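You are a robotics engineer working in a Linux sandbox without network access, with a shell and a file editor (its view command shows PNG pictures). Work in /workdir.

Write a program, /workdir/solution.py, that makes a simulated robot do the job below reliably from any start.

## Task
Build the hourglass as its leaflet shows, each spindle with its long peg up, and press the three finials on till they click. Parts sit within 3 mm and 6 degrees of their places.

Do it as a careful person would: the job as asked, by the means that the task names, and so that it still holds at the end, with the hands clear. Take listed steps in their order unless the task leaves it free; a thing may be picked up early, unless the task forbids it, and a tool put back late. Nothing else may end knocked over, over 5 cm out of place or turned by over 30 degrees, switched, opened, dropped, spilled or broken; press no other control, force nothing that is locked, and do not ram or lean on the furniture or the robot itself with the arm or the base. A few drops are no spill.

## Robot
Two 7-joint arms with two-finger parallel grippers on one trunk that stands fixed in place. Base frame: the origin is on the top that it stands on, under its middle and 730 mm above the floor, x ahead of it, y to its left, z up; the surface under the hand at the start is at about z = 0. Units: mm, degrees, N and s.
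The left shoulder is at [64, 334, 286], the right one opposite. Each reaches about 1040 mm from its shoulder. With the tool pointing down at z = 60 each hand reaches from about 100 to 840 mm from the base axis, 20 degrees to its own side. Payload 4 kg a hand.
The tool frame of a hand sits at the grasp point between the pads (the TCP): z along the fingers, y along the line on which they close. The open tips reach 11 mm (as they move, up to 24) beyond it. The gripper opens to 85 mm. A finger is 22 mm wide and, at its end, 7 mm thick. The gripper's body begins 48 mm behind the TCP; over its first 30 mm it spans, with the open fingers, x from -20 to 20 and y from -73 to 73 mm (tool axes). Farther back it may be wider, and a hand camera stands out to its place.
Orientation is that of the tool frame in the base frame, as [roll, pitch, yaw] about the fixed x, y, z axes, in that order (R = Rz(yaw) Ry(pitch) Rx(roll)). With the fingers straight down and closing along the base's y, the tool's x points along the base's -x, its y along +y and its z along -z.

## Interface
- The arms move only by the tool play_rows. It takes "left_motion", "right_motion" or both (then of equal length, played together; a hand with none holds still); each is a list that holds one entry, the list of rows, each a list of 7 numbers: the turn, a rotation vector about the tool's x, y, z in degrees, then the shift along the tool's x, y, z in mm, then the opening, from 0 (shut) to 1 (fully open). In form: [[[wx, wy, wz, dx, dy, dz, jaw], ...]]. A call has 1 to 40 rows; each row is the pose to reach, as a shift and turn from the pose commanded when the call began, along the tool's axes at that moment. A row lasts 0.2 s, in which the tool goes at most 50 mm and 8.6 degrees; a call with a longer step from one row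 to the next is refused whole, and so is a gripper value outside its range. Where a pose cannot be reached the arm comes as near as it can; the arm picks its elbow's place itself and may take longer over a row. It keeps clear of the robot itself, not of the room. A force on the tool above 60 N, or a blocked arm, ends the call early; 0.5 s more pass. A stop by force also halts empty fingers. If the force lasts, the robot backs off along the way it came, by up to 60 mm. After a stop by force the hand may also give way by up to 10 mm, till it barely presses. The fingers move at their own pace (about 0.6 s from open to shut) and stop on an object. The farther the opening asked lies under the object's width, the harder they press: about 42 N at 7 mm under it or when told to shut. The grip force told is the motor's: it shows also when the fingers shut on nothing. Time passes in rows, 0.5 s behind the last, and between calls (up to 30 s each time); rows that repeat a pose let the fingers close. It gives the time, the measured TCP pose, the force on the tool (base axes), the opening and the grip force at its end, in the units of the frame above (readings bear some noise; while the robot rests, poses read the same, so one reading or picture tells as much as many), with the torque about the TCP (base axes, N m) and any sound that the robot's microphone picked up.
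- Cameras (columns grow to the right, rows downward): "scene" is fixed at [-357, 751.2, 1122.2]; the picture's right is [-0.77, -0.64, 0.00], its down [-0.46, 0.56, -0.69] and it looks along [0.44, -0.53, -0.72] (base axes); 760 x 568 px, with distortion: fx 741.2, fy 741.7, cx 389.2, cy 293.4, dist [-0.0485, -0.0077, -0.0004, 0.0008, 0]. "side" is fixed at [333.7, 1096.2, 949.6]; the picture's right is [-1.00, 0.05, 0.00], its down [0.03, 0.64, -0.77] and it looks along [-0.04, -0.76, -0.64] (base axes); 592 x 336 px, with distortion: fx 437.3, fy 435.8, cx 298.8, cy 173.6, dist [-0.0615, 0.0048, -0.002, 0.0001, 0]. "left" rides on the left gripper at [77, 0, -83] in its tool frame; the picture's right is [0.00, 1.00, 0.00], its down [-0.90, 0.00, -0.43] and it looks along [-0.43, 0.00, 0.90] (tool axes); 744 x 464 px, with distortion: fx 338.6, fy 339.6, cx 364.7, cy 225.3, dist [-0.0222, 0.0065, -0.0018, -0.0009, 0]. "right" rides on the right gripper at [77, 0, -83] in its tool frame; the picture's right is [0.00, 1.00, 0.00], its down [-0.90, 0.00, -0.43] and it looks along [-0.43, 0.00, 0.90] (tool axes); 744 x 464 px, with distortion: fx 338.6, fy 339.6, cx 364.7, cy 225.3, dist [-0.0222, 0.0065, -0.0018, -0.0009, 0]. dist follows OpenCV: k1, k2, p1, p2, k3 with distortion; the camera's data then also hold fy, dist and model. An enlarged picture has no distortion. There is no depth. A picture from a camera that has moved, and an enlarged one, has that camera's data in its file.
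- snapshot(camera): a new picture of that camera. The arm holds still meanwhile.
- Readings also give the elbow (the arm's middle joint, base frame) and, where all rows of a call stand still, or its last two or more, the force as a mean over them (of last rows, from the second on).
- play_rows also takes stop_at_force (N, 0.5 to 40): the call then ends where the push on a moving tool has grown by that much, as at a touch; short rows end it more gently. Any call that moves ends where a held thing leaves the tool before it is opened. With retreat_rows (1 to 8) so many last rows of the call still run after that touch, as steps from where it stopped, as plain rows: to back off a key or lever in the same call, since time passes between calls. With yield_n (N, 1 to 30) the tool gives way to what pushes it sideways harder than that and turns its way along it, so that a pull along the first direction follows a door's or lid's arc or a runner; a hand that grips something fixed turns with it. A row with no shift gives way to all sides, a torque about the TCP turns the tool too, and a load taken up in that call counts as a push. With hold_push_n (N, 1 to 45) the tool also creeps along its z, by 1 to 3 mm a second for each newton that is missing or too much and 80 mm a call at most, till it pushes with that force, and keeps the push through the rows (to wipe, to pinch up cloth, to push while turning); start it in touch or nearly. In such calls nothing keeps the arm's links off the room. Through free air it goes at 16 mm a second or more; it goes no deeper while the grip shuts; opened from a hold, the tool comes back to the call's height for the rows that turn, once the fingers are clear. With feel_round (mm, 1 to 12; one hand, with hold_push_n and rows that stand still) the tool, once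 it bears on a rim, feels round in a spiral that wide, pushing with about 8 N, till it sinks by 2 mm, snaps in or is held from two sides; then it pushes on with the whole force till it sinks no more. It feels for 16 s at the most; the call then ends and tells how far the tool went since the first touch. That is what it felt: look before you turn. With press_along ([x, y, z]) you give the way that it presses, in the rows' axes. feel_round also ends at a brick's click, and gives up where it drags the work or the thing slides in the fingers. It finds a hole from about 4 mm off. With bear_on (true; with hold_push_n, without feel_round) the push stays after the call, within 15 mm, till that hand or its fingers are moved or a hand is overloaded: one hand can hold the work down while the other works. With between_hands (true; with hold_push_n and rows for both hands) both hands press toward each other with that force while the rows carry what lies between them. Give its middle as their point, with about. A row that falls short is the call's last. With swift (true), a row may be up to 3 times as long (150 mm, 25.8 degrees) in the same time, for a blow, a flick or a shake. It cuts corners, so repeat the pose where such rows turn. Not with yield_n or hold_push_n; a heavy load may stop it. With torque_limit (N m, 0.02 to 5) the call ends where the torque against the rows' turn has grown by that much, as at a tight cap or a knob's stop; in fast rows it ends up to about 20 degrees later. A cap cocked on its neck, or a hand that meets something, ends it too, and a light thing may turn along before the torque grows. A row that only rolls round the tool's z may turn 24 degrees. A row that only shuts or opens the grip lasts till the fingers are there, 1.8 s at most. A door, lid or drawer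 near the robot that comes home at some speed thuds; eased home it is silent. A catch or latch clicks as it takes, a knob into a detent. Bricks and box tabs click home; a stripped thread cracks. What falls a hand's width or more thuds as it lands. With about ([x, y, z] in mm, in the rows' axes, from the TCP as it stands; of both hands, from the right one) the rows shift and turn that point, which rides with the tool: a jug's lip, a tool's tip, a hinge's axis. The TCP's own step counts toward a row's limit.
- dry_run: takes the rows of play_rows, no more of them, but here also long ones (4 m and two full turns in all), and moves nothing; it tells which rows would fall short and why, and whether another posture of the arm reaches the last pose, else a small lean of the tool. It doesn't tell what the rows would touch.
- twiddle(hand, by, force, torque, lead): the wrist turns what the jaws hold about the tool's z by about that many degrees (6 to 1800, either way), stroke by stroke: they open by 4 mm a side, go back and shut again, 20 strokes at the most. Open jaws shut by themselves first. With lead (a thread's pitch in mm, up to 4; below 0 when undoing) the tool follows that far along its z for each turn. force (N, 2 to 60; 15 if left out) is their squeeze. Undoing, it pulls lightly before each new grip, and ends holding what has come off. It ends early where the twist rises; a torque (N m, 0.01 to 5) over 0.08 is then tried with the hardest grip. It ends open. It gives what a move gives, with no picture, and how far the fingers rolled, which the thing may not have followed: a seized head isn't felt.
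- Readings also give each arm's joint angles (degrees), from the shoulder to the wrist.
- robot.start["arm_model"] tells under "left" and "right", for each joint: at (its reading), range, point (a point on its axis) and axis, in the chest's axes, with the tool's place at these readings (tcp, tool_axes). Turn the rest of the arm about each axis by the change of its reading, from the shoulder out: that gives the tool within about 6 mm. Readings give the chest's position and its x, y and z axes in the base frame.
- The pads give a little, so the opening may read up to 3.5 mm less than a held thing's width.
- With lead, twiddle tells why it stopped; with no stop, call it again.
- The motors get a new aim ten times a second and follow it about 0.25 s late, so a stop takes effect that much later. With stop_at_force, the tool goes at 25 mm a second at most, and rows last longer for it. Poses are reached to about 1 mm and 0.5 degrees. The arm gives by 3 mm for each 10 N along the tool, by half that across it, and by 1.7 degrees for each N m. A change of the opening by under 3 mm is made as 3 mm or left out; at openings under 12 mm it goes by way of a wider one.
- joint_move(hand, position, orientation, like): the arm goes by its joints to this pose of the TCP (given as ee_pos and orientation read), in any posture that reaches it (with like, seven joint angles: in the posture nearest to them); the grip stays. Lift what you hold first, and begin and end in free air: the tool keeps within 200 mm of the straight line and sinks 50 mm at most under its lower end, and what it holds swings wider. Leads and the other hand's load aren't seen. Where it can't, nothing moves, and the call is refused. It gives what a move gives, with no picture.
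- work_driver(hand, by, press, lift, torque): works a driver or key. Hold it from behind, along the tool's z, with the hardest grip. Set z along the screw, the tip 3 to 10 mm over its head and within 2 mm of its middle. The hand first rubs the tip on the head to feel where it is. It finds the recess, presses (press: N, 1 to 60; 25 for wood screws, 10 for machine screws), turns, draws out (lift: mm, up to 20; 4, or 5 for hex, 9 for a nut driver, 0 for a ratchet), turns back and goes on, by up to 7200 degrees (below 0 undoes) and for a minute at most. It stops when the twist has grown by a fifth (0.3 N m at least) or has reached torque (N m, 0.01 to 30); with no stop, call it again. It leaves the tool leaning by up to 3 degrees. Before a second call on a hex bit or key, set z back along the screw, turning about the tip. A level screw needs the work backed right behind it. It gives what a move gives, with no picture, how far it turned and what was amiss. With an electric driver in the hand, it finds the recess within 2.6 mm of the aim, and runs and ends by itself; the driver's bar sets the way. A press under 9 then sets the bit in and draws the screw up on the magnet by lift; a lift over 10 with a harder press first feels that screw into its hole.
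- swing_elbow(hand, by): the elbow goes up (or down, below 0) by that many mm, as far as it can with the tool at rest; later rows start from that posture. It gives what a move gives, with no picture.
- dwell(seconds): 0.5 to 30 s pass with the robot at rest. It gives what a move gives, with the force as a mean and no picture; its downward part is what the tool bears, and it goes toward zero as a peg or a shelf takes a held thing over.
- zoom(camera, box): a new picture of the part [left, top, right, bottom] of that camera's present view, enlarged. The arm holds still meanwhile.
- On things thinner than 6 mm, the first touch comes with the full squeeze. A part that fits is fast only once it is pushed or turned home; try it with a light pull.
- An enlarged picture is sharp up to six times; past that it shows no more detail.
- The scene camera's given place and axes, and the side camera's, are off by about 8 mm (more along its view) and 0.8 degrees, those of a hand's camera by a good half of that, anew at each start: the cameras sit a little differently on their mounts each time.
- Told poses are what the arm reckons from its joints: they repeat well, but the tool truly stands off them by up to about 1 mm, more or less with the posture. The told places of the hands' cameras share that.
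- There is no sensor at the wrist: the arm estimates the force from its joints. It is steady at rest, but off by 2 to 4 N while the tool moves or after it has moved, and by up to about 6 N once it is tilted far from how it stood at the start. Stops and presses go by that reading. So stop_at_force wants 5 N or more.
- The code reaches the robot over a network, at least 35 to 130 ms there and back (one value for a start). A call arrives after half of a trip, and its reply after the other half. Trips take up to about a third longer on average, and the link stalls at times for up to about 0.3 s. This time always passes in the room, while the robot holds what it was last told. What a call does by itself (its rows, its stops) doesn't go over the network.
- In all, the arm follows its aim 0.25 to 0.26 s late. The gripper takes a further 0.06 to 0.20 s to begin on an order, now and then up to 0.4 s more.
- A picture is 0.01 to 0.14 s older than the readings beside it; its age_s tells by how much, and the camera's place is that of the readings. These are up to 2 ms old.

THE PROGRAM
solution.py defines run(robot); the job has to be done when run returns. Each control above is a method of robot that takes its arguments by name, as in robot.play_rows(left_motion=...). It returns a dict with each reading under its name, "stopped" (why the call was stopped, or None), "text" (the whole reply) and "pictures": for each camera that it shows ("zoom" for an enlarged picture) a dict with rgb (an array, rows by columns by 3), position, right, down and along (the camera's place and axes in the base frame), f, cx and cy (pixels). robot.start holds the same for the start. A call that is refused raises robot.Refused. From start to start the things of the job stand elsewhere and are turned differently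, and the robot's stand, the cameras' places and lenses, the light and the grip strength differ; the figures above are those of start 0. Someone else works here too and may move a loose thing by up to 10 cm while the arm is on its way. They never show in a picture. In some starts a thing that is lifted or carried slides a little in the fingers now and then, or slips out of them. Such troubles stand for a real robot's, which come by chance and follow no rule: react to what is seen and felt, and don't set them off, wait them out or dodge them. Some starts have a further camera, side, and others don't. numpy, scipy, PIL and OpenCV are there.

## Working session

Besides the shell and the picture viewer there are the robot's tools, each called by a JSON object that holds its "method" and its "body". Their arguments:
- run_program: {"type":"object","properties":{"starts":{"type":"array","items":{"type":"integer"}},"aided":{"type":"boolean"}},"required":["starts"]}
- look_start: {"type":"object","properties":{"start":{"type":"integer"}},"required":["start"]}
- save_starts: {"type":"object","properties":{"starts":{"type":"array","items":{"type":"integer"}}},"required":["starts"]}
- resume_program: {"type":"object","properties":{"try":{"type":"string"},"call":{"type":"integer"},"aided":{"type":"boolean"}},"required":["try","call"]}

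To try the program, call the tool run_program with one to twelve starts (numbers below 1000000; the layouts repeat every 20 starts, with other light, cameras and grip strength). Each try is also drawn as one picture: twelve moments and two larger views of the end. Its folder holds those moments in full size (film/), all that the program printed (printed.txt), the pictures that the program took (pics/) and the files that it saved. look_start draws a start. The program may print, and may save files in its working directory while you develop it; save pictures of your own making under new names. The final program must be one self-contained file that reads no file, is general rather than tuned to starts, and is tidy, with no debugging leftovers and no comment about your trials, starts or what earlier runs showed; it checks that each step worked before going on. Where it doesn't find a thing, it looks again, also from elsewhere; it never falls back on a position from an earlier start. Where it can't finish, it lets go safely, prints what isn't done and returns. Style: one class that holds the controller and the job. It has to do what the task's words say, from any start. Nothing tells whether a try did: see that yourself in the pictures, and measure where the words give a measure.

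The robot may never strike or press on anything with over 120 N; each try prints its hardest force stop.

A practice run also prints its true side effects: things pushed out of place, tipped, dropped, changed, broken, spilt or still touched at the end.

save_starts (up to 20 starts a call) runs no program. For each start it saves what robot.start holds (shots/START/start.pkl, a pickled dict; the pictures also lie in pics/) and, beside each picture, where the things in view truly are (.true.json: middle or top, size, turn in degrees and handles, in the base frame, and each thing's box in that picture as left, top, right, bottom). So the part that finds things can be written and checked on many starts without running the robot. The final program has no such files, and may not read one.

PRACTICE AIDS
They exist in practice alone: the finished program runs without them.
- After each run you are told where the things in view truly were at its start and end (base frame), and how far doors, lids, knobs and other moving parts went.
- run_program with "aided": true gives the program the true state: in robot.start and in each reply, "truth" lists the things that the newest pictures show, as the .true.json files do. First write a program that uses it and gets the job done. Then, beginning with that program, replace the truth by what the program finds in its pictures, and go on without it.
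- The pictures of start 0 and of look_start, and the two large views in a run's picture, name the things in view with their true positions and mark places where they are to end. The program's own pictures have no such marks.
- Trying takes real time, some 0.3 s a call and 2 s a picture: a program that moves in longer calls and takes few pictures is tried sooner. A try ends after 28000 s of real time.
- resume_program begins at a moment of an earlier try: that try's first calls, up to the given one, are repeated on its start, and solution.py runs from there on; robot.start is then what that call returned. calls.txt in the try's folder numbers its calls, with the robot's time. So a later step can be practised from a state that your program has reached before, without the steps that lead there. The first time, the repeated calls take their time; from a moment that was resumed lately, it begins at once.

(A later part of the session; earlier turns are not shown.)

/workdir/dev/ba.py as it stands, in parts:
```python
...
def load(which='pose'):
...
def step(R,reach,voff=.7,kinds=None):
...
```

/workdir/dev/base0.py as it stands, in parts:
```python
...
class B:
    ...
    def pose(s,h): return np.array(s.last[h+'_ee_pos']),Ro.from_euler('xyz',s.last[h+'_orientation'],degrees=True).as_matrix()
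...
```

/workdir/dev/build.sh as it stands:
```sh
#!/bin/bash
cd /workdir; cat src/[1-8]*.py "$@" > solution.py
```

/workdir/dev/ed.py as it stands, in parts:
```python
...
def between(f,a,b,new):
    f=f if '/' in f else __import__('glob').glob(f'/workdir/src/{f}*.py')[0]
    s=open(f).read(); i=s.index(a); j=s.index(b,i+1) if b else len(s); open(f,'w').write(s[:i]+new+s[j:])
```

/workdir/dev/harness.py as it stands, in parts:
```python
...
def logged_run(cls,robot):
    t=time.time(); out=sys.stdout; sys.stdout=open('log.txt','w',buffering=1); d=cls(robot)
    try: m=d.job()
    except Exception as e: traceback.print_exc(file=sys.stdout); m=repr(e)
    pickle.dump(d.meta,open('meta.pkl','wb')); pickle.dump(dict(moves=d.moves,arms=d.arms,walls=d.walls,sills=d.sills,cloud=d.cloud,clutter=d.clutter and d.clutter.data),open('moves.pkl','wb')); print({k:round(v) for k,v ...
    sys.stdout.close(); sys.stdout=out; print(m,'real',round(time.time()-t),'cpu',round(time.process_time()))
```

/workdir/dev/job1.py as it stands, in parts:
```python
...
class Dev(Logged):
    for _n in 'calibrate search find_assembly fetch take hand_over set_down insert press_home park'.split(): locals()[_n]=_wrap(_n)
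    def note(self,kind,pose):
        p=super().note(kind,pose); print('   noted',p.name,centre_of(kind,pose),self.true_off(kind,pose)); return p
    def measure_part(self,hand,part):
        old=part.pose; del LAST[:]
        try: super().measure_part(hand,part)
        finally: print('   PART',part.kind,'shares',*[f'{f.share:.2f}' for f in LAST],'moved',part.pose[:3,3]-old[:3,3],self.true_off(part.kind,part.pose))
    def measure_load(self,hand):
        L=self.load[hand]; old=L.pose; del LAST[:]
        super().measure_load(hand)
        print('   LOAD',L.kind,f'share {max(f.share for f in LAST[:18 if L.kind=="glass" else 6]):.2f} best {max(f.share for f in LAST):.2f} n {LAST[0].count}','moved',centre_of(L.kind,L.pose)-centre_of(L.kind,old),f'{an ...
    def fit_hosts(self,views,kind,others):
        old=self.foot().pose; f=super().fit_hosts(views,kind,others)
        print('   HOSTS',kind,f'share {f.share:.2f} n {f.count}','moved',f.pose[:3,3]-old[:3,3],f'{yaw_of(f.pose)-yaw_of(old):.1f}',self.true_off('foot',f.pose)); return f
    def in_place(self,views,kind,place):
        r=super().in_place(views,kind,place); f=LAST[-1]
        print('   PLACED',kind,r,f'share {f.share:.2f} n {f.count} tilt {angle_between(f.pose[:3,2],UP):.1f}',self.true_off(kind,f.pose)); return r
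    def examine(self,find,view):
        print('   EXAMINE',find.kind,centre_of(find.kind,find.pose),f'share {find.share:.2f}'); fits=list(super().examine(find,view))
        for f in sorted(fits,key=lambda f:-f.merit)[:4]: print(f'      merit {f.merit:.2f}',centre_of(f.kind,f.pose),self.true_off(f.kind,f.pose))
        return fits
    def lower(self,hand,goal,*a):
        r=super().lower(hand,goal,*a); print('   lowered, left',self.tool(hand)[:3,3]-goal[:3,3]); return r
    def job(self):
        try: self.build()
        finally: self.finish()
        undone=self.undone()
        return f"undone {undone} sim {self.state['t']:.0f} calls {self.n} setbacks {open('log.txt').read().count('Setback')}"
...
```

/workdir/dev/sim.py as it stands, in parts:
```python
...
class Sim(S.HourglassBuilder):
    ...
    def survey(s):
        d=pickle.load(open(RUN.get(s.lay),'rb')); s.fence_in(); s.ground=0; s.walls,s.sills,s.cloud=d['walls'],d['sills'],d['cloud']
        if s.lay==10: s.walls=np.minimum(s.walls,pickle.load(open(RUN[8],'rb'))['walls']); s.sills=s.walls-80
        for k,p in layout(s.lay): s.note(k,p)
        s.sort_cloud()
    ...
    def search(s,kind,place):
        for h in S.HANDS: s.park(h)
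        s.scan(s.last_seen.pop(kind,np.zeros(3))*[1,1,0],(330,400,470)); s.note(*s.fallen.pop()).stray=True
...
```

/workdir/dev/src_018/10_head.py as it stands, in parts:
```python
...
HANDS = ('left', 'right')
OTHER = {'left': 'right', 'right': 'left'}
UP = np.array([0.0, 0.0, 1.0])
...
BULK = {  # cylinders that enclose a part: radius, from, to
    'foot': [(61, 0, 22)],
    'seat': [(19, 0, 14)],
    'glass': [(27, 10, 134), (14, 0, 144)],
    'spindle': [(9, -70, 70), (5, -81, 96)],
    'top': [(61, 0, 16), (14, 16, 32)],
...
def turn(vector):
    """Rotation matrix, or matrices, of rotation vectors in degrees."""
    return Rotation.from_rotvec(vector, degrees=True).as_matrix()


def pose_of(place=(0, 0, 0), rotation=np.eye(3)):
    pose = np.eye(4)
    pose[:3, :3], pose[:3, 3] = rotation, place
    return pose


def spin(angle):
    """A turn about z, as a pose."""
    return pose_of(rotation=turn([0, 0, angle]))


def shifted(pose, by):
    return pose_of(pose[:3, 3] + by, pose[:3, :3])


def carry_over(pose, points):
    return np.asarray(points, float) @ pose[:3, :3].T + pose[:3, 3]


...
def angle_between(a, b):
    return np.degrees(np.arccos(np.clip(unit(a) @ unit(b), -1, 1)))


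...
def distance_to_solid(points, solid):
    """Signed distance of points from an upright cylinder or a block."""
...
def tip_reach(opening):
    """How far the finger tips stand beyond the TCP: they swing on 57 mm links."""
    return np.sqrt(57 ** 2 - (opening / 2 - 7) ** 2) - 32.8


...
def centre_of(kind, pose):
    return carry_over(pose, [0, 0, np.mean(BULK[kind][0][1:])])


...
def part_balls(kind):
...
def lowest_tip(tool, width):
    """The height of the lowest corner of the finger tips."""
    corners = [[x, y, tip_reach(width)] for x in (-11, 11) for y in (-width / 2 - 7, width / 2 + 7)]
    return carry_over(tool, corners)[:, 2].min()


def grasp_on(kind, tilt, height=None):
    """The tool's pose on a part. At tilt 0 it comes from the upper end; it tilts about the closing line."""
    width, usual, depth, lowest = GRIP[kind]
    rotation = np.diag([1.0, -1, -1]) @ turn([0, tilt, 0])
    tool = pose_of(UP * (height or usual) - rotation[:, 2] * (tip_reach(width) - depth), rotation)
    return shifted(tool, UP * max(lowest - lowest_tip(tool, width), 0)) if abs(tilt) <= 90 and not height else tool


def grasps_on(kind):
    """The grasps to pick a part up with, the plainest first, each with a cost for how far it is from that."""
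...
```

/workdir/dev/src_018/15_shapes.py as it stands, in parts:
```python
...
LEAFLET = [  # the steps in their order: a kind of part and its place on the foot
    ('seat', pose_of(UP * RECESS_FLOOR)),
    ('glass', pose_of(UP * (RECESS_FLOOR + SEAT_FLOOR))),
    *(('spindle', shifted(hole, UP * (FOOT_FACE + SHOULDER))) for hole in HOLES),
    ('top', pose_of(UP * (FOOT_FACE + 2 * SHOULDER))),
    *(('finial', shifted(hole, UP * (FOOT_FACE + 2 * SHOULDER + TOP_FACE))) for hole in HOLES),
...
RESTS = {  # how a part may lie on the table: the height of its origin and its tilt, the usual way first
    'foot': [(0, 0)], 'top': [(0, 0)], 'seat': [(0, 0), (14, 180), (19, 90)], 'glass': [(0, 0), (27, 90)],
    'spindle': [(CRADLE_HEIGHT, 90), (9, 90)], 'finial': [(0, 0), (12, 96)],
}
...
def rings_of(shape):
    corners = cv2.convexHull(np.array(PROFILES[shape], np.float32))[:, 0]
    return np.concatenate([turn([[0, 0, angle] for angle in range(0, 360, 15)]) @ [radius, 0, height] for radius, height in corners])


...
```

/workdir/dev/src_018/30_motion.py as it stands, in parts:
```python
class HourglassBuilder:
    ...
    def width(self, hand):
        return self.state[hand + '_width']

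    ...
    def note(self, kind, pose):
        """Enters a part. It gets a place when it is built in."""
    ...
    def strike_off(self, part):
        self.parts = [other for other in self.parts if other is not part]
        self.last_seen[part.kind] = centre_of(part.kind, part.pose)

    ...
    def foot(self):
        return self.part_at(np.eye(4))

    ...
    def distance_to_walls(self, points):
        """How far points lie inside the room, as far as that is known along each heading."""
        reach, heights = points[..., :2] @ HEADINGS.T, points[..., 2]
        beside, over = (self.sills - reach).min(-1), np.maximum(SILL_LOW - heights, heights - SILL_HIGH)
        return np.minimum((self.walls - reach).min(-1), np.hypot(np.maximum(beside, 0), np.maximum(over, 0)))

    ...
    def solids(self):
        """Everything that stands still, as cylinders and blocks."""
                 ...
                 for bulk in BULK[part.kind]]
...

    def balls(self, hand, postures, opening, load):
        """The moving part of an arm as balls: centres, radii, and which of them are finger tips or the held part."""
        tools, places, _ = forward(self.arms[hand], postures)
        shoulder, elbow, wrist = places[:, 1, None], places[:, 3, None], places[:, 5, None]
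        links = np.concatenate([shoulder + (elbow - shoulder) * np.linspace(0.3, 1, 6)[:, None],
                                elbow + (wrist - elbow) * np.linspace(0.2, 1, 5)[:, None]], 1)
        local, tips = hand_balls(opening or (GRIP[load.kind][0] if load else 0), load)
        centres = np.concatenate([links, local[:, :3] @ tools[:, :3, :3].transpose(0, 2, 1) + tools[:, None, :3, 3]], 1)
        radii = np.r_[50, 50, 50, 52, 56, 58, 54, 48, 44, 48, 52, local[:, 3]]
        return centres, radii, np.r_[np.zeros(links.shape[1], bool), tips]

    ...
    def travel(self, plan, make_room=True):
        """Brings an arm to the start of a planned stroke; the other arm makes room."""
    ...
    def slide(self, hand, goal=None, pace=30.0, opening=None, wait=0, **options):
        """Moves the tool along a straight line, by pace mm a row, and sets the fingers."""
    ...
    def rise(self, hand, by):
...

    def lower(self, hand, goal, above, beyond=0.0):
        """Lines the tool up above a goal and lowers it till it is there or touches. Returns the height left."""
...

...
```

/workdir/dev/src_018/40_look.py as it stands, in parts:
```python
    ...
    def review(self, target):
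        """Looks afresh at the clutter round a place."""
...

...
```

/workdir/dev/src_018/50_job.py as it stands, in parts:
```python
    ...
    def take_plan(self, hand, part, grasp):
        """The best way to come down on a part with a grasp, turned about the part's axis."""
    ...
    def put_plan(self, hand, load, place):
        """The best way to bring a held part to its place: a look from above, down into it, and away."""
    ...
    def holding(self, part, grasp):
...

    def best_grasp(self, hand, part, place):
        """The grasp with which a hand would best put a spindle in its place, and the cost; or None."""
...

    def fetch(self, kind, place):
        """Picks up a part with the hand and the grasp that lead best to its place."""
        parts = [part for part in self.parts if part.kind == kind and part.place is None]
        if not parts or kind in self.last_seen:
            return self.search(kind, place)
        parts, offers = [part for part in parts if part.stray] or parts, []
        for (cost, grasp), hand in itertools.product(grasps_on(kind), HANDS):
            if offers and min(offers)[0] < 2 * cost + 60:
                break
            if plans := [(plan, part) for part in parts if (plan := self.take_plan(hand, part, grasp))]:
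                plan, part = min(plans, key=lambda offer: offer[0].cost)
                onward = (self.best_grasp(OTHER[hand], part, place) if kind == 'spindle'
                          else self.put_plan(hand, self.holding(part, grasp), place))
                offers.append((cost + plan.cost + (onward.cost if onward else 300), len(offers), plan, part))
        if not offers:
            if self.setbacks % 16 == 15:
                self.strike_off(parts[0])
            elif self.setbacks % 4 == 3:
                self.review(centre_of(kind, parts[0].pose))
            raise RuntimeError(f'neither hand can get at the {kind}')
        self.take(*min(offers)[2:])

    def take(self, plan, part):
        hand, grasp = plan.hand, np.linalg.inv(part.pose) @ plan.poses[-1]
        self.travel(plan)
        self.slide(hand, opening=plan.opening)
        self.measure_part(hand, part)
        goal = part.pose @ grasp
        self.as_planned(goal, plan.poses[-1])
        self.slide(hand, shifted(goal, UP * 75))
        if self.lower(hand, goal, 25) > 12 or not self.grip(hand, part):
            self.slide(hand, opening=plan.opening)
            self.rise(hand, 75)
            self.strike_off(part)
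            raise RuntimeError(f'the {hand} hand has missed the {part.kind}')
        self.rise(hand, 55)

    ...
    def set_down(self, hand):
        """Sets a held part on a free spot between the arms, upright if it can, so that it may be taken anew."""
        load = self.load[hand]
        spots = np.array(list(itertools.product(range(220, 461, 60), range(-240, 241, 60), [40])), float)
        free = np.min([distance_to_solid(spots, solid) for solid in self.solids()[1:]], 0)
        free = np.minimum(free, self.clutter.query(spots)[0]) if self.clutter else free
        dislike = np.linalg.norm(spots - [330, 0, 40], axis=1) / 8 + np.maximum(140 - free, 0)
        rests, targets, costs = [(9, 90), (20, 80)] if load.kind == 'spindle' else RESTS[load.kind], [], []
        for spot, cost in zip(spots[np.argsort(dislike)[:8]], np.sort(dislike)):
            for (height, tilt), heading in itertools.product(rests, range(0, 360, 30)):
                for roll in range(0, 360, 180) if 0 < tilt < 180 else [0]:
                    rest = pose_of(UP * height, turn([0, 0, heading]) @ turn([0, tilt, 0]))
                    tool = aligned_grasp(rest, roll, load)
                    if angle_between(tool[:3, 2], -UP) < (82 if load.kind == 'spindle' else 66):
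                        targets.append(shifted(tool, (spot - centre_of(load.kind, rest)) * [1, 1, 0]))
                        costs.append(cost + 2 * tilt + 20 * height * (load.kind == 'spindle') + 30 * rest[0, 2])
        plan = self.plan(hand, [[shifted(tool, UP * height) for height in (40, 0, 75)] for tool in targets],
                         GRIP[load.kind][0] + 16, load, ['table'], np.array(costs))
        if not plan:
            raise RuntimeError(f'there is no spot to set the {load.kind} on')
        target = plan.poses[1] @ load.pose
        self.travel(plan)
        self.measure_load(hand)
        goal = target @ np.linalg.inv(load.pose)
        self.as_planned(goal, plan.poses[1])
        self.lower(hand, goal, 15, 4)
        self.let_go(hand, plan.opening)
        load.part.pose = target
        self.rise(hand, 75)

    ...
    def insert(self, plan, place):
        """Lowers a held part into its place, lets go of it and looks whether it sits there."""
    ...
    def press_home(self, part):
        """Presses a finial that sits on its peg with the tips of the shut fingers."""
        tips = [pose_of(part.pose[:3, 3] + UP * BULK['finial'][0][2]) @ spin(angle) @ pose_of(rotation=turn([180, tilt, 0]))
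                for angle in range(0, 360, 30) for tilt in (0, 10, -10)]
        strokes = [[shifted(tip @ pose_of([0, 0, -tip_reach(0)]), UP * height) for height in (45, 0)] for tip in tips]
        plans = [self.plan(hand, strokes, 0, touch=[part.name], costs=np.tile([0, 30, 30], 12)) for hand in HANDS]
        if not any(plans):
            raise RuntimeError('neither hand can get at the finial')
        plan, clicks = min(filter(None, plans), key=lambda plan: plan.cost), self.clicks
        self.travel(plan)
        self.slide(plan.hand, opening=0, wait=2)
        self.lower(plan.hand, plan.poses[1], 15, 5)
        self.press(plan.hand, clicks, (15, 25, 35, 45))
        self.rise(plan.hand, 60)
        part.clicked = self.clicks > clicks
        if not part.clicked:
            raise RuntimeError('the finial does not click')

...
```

```bash
cd /workdir; python - <<'E'
import sys; sys.path.insert(0,'/workdir/dev'); from ed import *
between('50','    def fetch(self, kind, place):','    def take(self, plan, part):','''    def best_offer(self, kind, parts, place):
        """The plan to take one of these parts, with the hand and the grasp that lead best to its place, and that part."""
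        offers = []
        for (cost, grasp), hand in itertools.product(grasps_on(kind), HANDS):
            if offers and min(offers)[0] < 2 * cost + 60:
                break
            if plans := [(plan, part) for part in parts if (plan := self.take_plan(hand, part, grasp))]:
                plan, part = min(plans, key=lambda offer: offer[0].cost)
                onward = (self.best_grasp(OTHER[hand], part, place) if kind == 'spindle'
                          else self.put_plan(hand, self.holding(part, grasp), place))
                offers.append((cost + plan.cost + (onward.cost if onward else 300), len(offers), plan, part))
        return min(offers)[2:] if offers else None

    def fetch(self, kind, place):
        """Picks up a part of this kind, one that has strayed first."""
        parts = [part for part in self.parts if part.kind == kind and part.place is None]
        if not parts or kind in self.last_seen:
            return self.search(kind, place)
        for choice in ([part for part in parts if part.stray], [part for part in parts if not part.stray]):
            if offer := self.best_offer(kind, choice, place):
                return self.take(*offer)
        if self.setbacks % 16 == 15:
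            self.strike_off(parts[0])
        elif self.setbacks % 4 == 3:
            self.review(centre_of(kind, parts[0].pose))
        raise RuntimeError(f'neither hand can get at the {kind}')

''')
E
dev/build.sh; cat > dev/t26.py <<'E'
# parts that roll till they touch something: how often can no hand get at them?
import sys; sys.path[:0]=['.','dev']
from sim import *
def stage(lay,kind,seed):
    B=Sim(lay,seed); B.survey(); steps=[i for i,(k,p) in enumerate(S.LEAFLET) if k==kind]; n=steps[-1]
    for k,pl in S.LEAFLET[:n]:
        p=next(p for p in B.parts if p.kind==k and p.place is None); p.place=pl; p.pose=B.foot().pose@pl
    p=next(p for p in B.parts if p.kind==kind and p.place is None); B.parts=[q for q in B.parts if q is not p]
    return B,p,S.LEAFLET[n][1]
def touch(B,kind,pose):
    b=np.array(S.part_balls(kind)); c=S.carry_over(pose,b[:,:3]); r=b[:,3]-1
    out=[((S.distance_to_solid(c,so)-r).min(),so[0].split()[0]) for so in B.solids()[1:]]
    out.append(((B.distance_to_walls(c)+15-r).min(),'wall'))
    if B.clutter:
        low=B.clutter.data[B.clutter.data[:,2]<70]; out.append(((np.linalg.norm(low[None,:,:2]-c[:,None,:2],axis=2).min(1)-r).min(),'clutter'))
    return min(out)
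def rolled(B,part,rng):
    kind=part.kind; rests=S.RESTS[kind][kind=='spindle':]
    while True:
        at=part.pose[:3,3]+(B.foot().pose[:3,3]-part.pose[:3,3])*rng.uniform(0,1)+rng.normal(0,25,3)
        ht,tilt=rests[-1] if rng.random()<.7 else rests[0]; h=rng.uniform(0,360); p=S.pose_of(S.UP*ht,S.turn([0,0,h])@S.turn([0,tilt,0]))
        p=S.shifted(p,(at-S.centre_of(kind,p))*[1,1,0])
        if touch(B,kind,p)[0]>0: break
    d=S.turn([0,0,h+90+180*rng.integers(2)+rng.normal(0,25)])[:,0]*3
    for i in range(int(rng.exponential(130 if kind in('finial','seat') else 60)/3)):
        q=S.shifted(p,d); g,what=touch(B,kind,q)
        if g<0: return p,what
        p=q
    return p,None
def cases(kind,seeds):
    for seed in seeds:
        B,part,place=stage(seed%20,kind,seed); p,what=rolled(B,part,np.random.default_rng(seed)); part=B.note(kind,p); part.stray=True
        yield seed,B,part,place,what
def reach(B,part):
    for sb in (0,2,4,6,7,8):
        B.setbacks=sb
        if any(B.take_plan(h,part,g) for c,g in S.grasps_on(part.kind) for h in S.HANDS): return sb
if __name__=='__main__':
    kind=sys.argv[1]; n=hard=contact=0
    for seed,B,part,place,what in cases(kind,range(*map(int,sys.argv[2:4]))):
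        sb=reach(B,part); n+=1; hard+=sb is None; contact+=bool(what)
        if sb!=0: print(seed,'needs',sb,'touching',what,np.round(touch(B,kind,part.pose)[0]) ,S.centre_of(kind,part.pose).round(),'tilt',round(S.angle_between(part.pose[:3,2],S.UP)),flush=True)
    print(kind,'n',n,'contact',contact,'hard',hard)
E
export OMP_NUM_THREADS=1; (time python dev/t26.py finial 0 100) > /tmp/a.txt 2>&1 & (python dev/t26.py spindle 0 60; python dev/t26.py glass 0 40; python dev/t26.py seat 0 40) > /tmp/b.txt 2>&1; wait; cat /tmp/a.txt /tmp/b.txt
```

```text
6 needs 2 touching left -17.0 [ 95. 273.  11.] tilt 96
16 needs None touching clutter -17.0 [ 444. -381.   11.] tilt 96
26 needs None touching left -17.0 [112. 296.  12.] tilt 0
32 needs 4 touching None -17.0 [ 297. -287.   11.] tilt 96
49 needs 2 touching foot -17.0 [ 214. -231.   12.] tilt 0
54 needs None touching foot -17.0 [ 355. -494.   11.] tilt 96
55 needs 6 touching None -17.0 [380. -10.  11.] tilt 96
56 needs None touching foot -17.0 [ 266. -156.   11.] tilt 96
59 needs 6 touching None -17.0 [380.  29.  11.] tilt 96
62 needs None touching foot -17.0 [403.  73.  11.] tilt 96
63 needs 6 touching foot -17.0 [278.   2.  11.] tilt 96
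64 needs 6 touching foot -17.0 [426.  85.  11.] tilt 96
66 needs None touching foot -17.0 [214. 250.  11.] tilt 96
68 needs 7 touching None -17.0 [ 539. -131.   12.] tilt 0
70 needs None touching stand -17.0 [ 60. -12.  12.] tilt 0
72 needs 2 touching foot -17.0 [ 267. -264.   12.] tilt 0
76 needs None touching stand -17.0 [ 56. -30.  11.] tilt 96
77 needs None touching foot -17.0 [273. -47.  11.] tilt 96
78 needs 6 touching foot -17.0 [347. -31.  11.] tilt 96
87 needs None touching foot -17.0 [ 248. -181.   11.] tilt 96
88 needs 6 touching None -17.0 [116. -51.  11.] tilt 96
89 needs None touching cradle -17.0 [ 253. -211.   11.] tilt 96
90 needs None touching None -17.0 [70. 50. 11.] tilt 96
finial n 100 contact 26 hard 12

real	6m33.768s
user	6m20.048s
sys	0m1.054s
7 needs 6 touching None -18.0 [ 334. -146.    9.] tilt 90
18 needs None touching cradle -18.0 [488.  22.   9.] tilt 90
58 needs None touching foot -18.0 [482.  19.   9.] tilt 90
spindle n 60 contact 37 hard 2
17 needs 6 touching None -54.0 [420. -95.  27.] tilt 90
35 needs None touching finial -54.0 [347. -90.  27.] tilt 90
glass n 40 contact 9 hard 1
1 needs 6 touching foot -26.0 [380. -73.  19.] tilt 90
3 needs 6 touching foot -26.0 [167. -97.  19.] tilt 90
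7 needs 6 touching foot -26.0 [ 388. -225.   19.] tilt 90
10 needs 6 touching foot -26.0 [ 183. -209.   19.] tilt 90
34 needs None touching finial -26.0 [ 340. -434.   19.] tilt 90
37 needs 6 touching foot -26.0 [ 259. -203.   19.] tilt 90
39 needs 6 touching finial -26.0 [308. -62.  19.] tilt 90
seat n 40 contact 11 hard 1
```

```bash
cd /workdir; python - <<'E'
import sys; sys.path.insert(0,'/workdir/dev'); from ed import *
sub('50','''        if self.setbacks % 16 == 15:
            self.strike_off(parts[0])
        elif self.setbacks % 4 == 3:
            self.review(centre_of(kind, parts[0].pose))
        raise RuntimeError(f'neither hand can get at the {kind}')
''','''        if self.setbacks % 12 == 3:
            self.review(centre_of(kind, parts[0].pose))
        elif self.setbacks % 4 == 3:
            self.push_clear(parts[0])
        raise RuntimeError(f'neither hand can get at the {kind}')

    def push_plan(self, hand, part):
        """The best way to push a part from where it lies out into free room, with the shut fingers."""
        centre, outline = centre_of(part.kind, part.pose), carry_over(part.pose, rings_of(part.kind))
        strokes, costs = [], []
        for heading in range(0, 360, 15):
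            way = turn([0, 0, heading])[:, 0]
            room = self.room_at(centre + way * np.c_[[0, 15, 40, 90]], part)
            start = np.r_[centre[:2], 0] + way * (((outline - centre) @ way).min() - 18)
            for quarter, tilt in itertools.product((90, 270, 0, 180), (0, 20, -20, 40, -40)) if room.min() > room[0] - 2 else []:
                tool = pose_of(start) @ spin(heading + quarter) @ shut_tips(tilt)
                tool = shifted(tool, UP * (outline[:, 2].min() + 3 - lowest_tip(tool, 0)))
                strokes.append([shifted(tool, step) for step in (60 * UP, 0, 100 * way, 100 * way + 60 * UP)])
                costs.append(abs(tilt) + 20 * (quarter % 180 == 0) + 2 * max(130 - room[-1], 0))
        return self.plan(hand, strokes, 0, touch=['table', part.name], costs=np.array(costs))

    def push_clear(self, part):
        """Pushes a part that cannot be gripped, if that is possible. It is then looked for anew."""
        if plans := [plan for hand in HANDS if (plan := self.push_plan(hand, part))]:
            plan = min(plans, key=lambda plan: plan.cost)
            self.travel(plan)
            self.slide(plan.hand, opening=0, wait=2)
            if self.lower(plan.hand, plan.poses[1], 30) < 5:
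                self.slide(plan.hand, plan.poses[2], pace=5, stop_at_force=10)
            self.rise(plan.hand, 60)
        self.strike_off(part)
''')
sub('50','''        free = np.min([distance_to_solid(spots, solid) for solid in self.solids()[1:]], 0)
        free = np.minimum(free, self.clutter.query(spots)[0]) if self.clutter else free
        dislike = np.linalg.norm(spots - [330, 0, 40], axis=1) / 8 + np.maximum(140 - free, 0)
''','''        dislike = np.linalg.norm(spots - [330, 0, 40], axis=1) / 8 + np.maximum(140 - self.room_at(spots, load.part), 0)
''')
sub('50','''        tips = [pose_of(part.pose[:3, 3] + UP * BULK['finial'][0][2]) @ spin(angle) @ pose_of(rotation=turn([180, tilt, 0]))
                for angle in range(0, 360, 30) for tilt in (0, 10, -10)]
        strokes = [[shifted(tip @ pose_of([0, 0, -tip_reach(0)]), UP * height) for height in (45, 0)] for tip in tips]
''','''        crest = pose_of(part.pose[:3, 3] + UP * BULK['finial'][0][2])
        strokes = [[shifted(crest @ spin(angle) @ shut_tips(tilt), UP * height) for height in (45, 0)]
                   for angle in range(0, 360, 30) for tilt in (0, 10, -10)]
''')
sub('10','''def grasp_on(kind, tilt, height=None):''','''def shut_tips(tilt):
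    """The tool's pose with its shut finger tips pointing down at the origin, tilted about the closing line."""
    return pose_of(rotation=np.diag([1.0, -1, -1]) @ turn([0, tilt, 0])) @ pose_of([0, 0, -tip_reach(0)])


def grasp_on(kind, tilt, height=None):''')
sub('30','''    def balls(self, hand, postures, opening, load):''','''    def room_at(self, spots, part):
        """How far spots lie from the walls and from all that stands on the table, other than this part."""
        gaps = [distance_to_solid(spots, solid) for solid in self.solids()[1:] if solid[0] != part.name]
        return np.min(gaps + [self.distance_to_walls(spots)] + ([self.clutter.query(spots)[0]] if self.clutter else []), 0)

    def balls(self, hand, postures, opening, load):''')
E
dev/build.sh; cat > dev/t27.py <<'E'
import sys; sys.path[:0]=['.','dev']
from t26 import *
kind=sys.argv[1]
for seed,B,part,place,what in cases(kind,map(int,sys.argv[2:])):
    B.setbacks=7; out=[]; t=time.process_time()
    for n in range(3):
        P=[p for h in S.HANDS if (p:=B.push_plan(h,part))]
        if not P: out.append('no push'); break
        p=min(P,key=lambda p:p.cost); step=(p.poses[2]-p.poses[1])[:3,3]; part.pose=S.shifted(part.pose,step*.6)
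        sb=reach(B,part); B.setbacks=7; out.append(f'push {step[:2].round()} tilt {S.angle_between(p.poses[1][:3,2],-S.UP):.0f} cost {p.cost:.0f} -> {sb}')
        if sb is not None: break
    print(kind,seed,what,out,f'{time.process_time()-t:.0f}s',flush=True)
E
export OMP_NUM_THREADS=1; python dev/t27.py finial 16 26 54 56 62 66 70 76 77 87 89 90 > /tmp/a.txt 2>&1 & (python dev/t27.py spindle 18 58; python dev/t27.py glass 35; python dev/t27.py seat 34;  python dev/t27.py finial 55 59 63 64 68 78 88) > /tmp/b.txt 2>&1; wait; cat /tmp/a.txt /tmp/b.txt
```

```text
finial 16 clutter ['push [  0. 100.] tilt 20 cost 408 -> None', 'no push'] 27s
finial 26 left ['no push'] 14s
finial 54 foot ['push [-97. -26.] tilt 40 cost 278 -> 8'] 12s
finial 56 foot ['push [-50. -87.] tilt 40 cost 311 -> 6'] 21s
finial 62 foot ['push [ 50. -87.] tilt 40 cost 267 -> None', 'push [-87. -50.] tilt 40 cost 194 -> 0'] 44s
finial 66 foot ['no push'] 11s
finial 70 stand ['no push'] 20s
finial 76 stand ['push [71. 71.] tilt 40 cost 339 -> None', 'push [-26.  97.] tilt 20 cost 255 -> 0'] 40s
finial 77 foot ['push [-100.    0.] tilt 40 cost 290 -> 0'] 10s
finial 87 foot ['push [-87. -50.] tilt 40 cost 277 -> 6'] 12s
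finial 89 cradle ['push [-97.  26.] tilt 40 cost 257 -> 0'] 3s
finial 90 None ['push [ 87. -50.] tilt 20 cost 238 -> 0'] 9s
spindle 18 cradle ['push [ 97. -26.] tilt 20 cost 274 -> 6'] 13s
spindle 58 foot ['push [ 97. -26.] tilt 20 cost 282 -> None', 'no push'] 25s
glass 35 finial ['no push'] 16s
seat 34 finial ['push [-71. -71.] tilt 20 cost 236 -> 0'] 2s
finial 55 None ['push [-100.    0.] tilt 40 cost 172 -> 0'] 7s
finial 59 None ['push [-97. -26.] tilt 40 cost 265 -> 0'] 13s
finial 63 foot ['push [ 71. -71.] tilt 40 cost 239 -> 0'] 15s
finial 64 foot ['no push'] 9s
finial 68 None ['push [ 71. -71.] tilt 40 cost 414 -> 2'] 20s
finial 78 foot ['push [-26. -97.] tilt 40 cost 273 -> 0'] 11s
finial 88 None ['push [97. 26.] tilt 20 cost 128 -> 0'] 6s
```

```bash
cd /workdir; cat > dev/t28.py <<'E'
import sys; sys.path[:0]=['.','dev']
from t26 import *
kind=sys.argv[1]
for seed,B,part,place,what in cases(kind,map(int,sys.argv[2:])):
    B.setbacks=7; c=S.centre_of(kind,part.pose); print(seed,what,c.round(),'foot',B.foot().pose[:2,3].round(),'near',sorted((round(float(S.distance_to_solid(c,so))),so[0]) for so in B.solids()[1:] if so[0]!=part.name)[:6])
    for h in S.HANDS:
        got=[]; pl=B.plan; B.plan=lambda hand,strokes,*a,**k: got.append(strokes); B.push_plan(h,part); B.plan=pl
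        print('  ',h,len(got[0]),'strokes',end=' ')
        B.setbacks=0; cl=B.clearance; best=[]
        def spy(hand,post,opening,load,touch,other):
            g=cl(hand,post,opening,load,touch,other); G=g.reshape(-1,len(got[0][0])); i=G.min(1).argmax(); best.append((G[i].min(),post.reshape(len(G),-1,7)[i])); return g
        B.clearance=spy; B.plan(h,got[0],0,touch=['table',part.name],costs=np.zeros(len(got[0])),least=90); B.clearance=cl
        if best: g,q=max(best,key=lambda b:b[0]); print(round(g),[w[:2] for w in why(B,h,q,0,None,['table',part.name])])
        else: print('no postures')
E
python dev/t28.py finial 64 66 26 70; python dev/t28.py glass 35
```

```text
64 foot [426.  85.  11.] foot [488.  38.] near [(17, 'foot 1'), (34, 'cradle'), (53, 'spindle 5'), (55, 'glass 3'), (56, 'spindle 5'), (59, 'seat 2')]
   left 120 strokes -2 [[(-2, 'top 4', 22), (2, 'finial 8', 22)], [(-2, 'cradle', 30), (0, 'foot 1', 38)], [(31, 'table', 28), (34, 'finial 11', 24)], [(34, 'top 4', 23), (55, 'finial 9', 22)]]
   right 120 strokes -2 [[(-2, 'top 4', 22), (2, 'finial 8', 22)], [(-2, 'cradle', 30), (0, 'foot 1', 38)], [(31, 'table', 28), (34, 'finial 11', 24)], [(34, 'top 4', 23), (55, 'finial 9', 22)]]
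66 foot [214. 250.  11.] foot [266. 196.] near [(14, 'foot 1'), (28, 'spindle 5'), (30, 'spindle 5'), (53, 'glass 3'), (56, 'seat 2'), (62, 'glass 3')]
   left 220 strokes -18 [[(-13, 'spindle 5', 34), (-11, 'top 4', 16)], [(-18, 'foot 1', 29), (-13, 'spindle 5', 34)], [(12, 'cradle', 21), (27, 'table', 25)], [(35, 'top 4', 23), (41, 'left', 27)]]
   right 220 strokes -8 [[(-8, 'top 4', 17), (-4, 'spindle 5', 27)], [(-4, 'spindle 5', 27), (-3, 'foot 1', 36)], [(23, 'stand', 9), (27, 'table', 28)], [(24, 'stand', 9), (32, 'left', 23)]]
26 left [112. 296.  12.] foot [266. 196.] near [(12, 'left'), (123, 'foot 1'), (138, 'spindle 5'), (141, 'spindle 5'), (150, 'cradle'), (154, 'cradle')]
   left 280 strokes -35 [[(-24, 'left', 21), (49, 'top 4', 26)], [(-14, 'left', 29), (13, 'finial 11', 28)], [(-35, 'top 4', 13), (-29, 'spindle 5', 14)], [(-32, 'top 4', 15), (-29, 'finial 8', 14)]]
   right 280 strokes -18 [[(-13, 'top 4', 21), (-8, 'left', 22)], [(-18, 'top 4', 20), (-5, 'left', 22)], [(-3, 'top 4', 18), (3, 'spindle 5', 18)], [(3, 'finial 8', 18), (7, 'left', 22)]]
70 stand [ 60. -12.  12.] foot [ 243. -263.] near [(11, 'stand'), (42, 'stand'), (83, 'stand'), (168, 'cradle'), (172, 'cradle'), (190, 'cradle')]
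   left 280 strokes -8 [[(-7, 'stand', 29), (65, 'finial 11', 25)], [(-8, 'stand', 24), (13, 'finial 11', 25)], [(11, 'stand', 27), (27, 'table', 25)], [(11, 'stand', 27), (16, 'walls', 5)]]
   right 280 strokes -12 [[(-9, 'stand', 27), (65, 'finial 11', 28)], [(-12, 'stand', 27), (13, 'finial 11', 28)], [(-1, 'stand', 24), (26, 'cradle', 21)], [(0, 'stand', 24), (67, 'finial 8', 1)]]
35 finial [347. -90.  27.] foot [493.  -1.] near [(28, 'finial 10'), (110, 'foot 1'), (142, 'finial 9'), (152, 'seat 2'), (215, 'cradle'), (231, 'spindle 7')]
   left 220 strokes -9 [[(17, 'clutter', 23), (43, 'finial 10', 38)], [(-6, 'glass 11', 24), (9, 'finial 10', 40)], [(-9, 'clutter', 24), (-3, 'glass 11', 27)], [(10, 'clutter', 24), (46, 'glass 11', 28)]]
   right 220 strokes -11 [[(18, 'clutter', 21), (41, 'glass 11', 25)], [(-6, 'glass 11', 24), (9, 'foot 1', 27)], [(-11, 'glass 11', 28), (-1, 'finial 10', 40)], [(38, 'glass 11', 28), (40, 'clutter', 35)]]
```

```bash
cd /workdir; python - <<'E'
import sys; sys.path.insert(0,'/workdir/dev'); from ed import *
sub('50','''(60 * UP, 0, 100 * way, 100 * way + 60 * UP)''','''(60 * UP, 0, 40 * way, 100 * way, 100 * way + 60 * UP)''')
sub('50','''self.slide(plan.hand, plan.poses[2], pace=5, stop_at_force=10)
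            self.rise(plan.hand, 60)''','''self.slide(plan.hand, plan.poses[3], pace=5, stop_at_force=10)
            self.rise(plan.hand, 60)''')
E
sed -i "s/'calibrate search find_assembly fetch take/'calibrate search find_assembly review push_clear fetch take/" dev/job1.py
cat > dev/resume.py <<'E'


class Resumed:
    def __init__(s,robot,start): s.robot=robot; s.start=start
    def __getattr__(s,k): return getattr(s.robot,k)
def resumed(robot,r,n):
    """The controller as it stood after call n of a logged run."""
    s=int(r.split('start')[1]); r='/workdir/runs/'+r
    B=Dev(Resumed(robot,pickle.load(open(f'/workdir/shots/{s}/start.pkl','rb')))); B.state.update(robot.start)
    d=pickle.load(open(r+'/moves.pkl','rb')); every=pickle.load(open(r+'/meta.pkl','rb')); meta=[m for m in every if m['n']<=n]
    B.walls,B.sills,B.cloud=d['walls'],d['sills'],d['cloud']; B.farthest=B.walls.copy(); B.clutter=cKDTree(d['clutter'])
    for h in HANDS:
        m=[m for m in every if m['hand']==h][-1]; D=np.linalg.inv(m['tool']@B.mount[h])@m['pose']
        B.correction[h]=np.r_[D[:3,3],Rotation.from_matrix(D[:3,:3]).as_rotvec(degrees=True)]; B.jaw[h]=min(B.width(h),85); print(h,B.correction[h])
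    first=next(m for m in meta if m['tag'] not in('','calibrate','park'))
    for k,p,b in first['parts']:
        if k=='spindle': B.note(k,p)
    B.parts=[]; cr=list(B.cradle)
    for k,p,b in meta[-1]['parts']: B.note(k,p).built=b
    B.cradle=cr; foot=B.foot()
    for p in B.parts:
        if p.built and p is not foot: p.place=min((pl for k,pl in LEAFLET if k==p.kind),key=lambda pl:np.linalg.norm((foot.pose@pl-p.pose)[:3,3])); p.clicked=True
    B.survey=lambda:None
    return B
E
cat > dev/r1.py <<'E'
def run(robot):
    def make(robot):
        B=resumed(robot,'018_start53',314); job=B.job
        def job2():
            B.setbacks=7; B.push_clear(B.parts[-1]); return job()
        B.job=job2; return B
    logged_run(make,robot)
E
dev/build.sh dev/harness.py dev/job1.py dev/resume.py dev/r1.py; python -c "import solution"
```

```text
(no output)
```

{"method": "save_starts", "body": {"starts": [53,46]}}

```text
shots/53: start.pkl, pics/000_scene.true.json, pics/000_right.true.json, pics/000_left.true.json, pics/000_side.true.json
shots/46: start.pkl, pics/000_scene.true.json, pics/000_right.true.json, pics/000_left.true.json, pics/000_side.true.json
```

{"method": "resume_program", "body": {"try": "018_start53", "call": 314, "aided": true}}

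```text
start 53: the program ran to its end; ended at 1153 s after 174 calls; force stops 0; side effects: none; picture: runs/020_start53/film.png
truly, at the start (base frame, mm): hourglass foot middle [354.0, -126.0, 11.0], turned -70.0 degrees; cork seat middle [172.0, -230.0, 7.0], turned -96.0 degrees; sand glass middle [200.0, -296.0, 72.0], turned -100.0 degrees; knobbed hourglass top middle [389.0, -450.0, 16.0], turned 15.0 degrees; turned spindle middle [484.0, 168.0, 21.0], turned -79.0 degrees; turned spindle middle [493.0, 119.0, 21.0], turned -79.0 degrees; turned spindle middle [502.0, 70.0, 21.0], turned -79.0 degrees; acorn finial middle [201.0, -98.0, 13.0], turned -30.0 degrees; acorn finial middle [248.0, 258.0, 13.0], turned 129.0 degrees; acorn finial middle [211.0, 58.0, 13.0], turned -35.0 degrees; hourglass leaflet middle [605.0, -286.0, 133.0], turned -94.0 degrees; spindle cradle middle [485.0, 118.0, 9.0], turned -79.0 degrees
truly, at the end (base frame, mm): hourglass foot middle [354.0, -126.0, 11.0], turned -70.0 degrees; cork seat middle [353.0, -126.0, 24.0], turned -41.0 degrees; sand glass middle [353.0, -126.0, 94.0], turned 170.0 degrees; knobbed hourglass top middle [353.0, -126.0, 178.0], turned 50.0 degrees; turned spindle middle [319.0, -97.0, 100.0], turned -55.0 degrees; turned spindle middle [346.0, -170.0, 100.0], turned 80.0 degrees; turned spindle middle [396.0, -111.0, 100.0], turned -160.0 degrees; acorn finial middle [319.0, -97.0, 191.0], turned -77.0 degrees; acorn finial middle [346.0, -170.0, 191.0], turned -86.0 degrees; acorn finial middle [396.0, -111.0, 191.0], turned -112.0 degrees; hourglass leaflet middle [605.0, -286.0, 133.0], turned -94.0 degrees; turned bowl middle [435.0, 570.0, 28.0], turned -90.0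 degrees; chuck leaflet middle [634.0, 640.0, 133.0], turned -90.0 degrees; centring plug middle [280.0, 575.0, 13.0], turned -90.0 degrees
undone [] sim 1153 calls 172 setbacks 2 real 659 cpu 162
```

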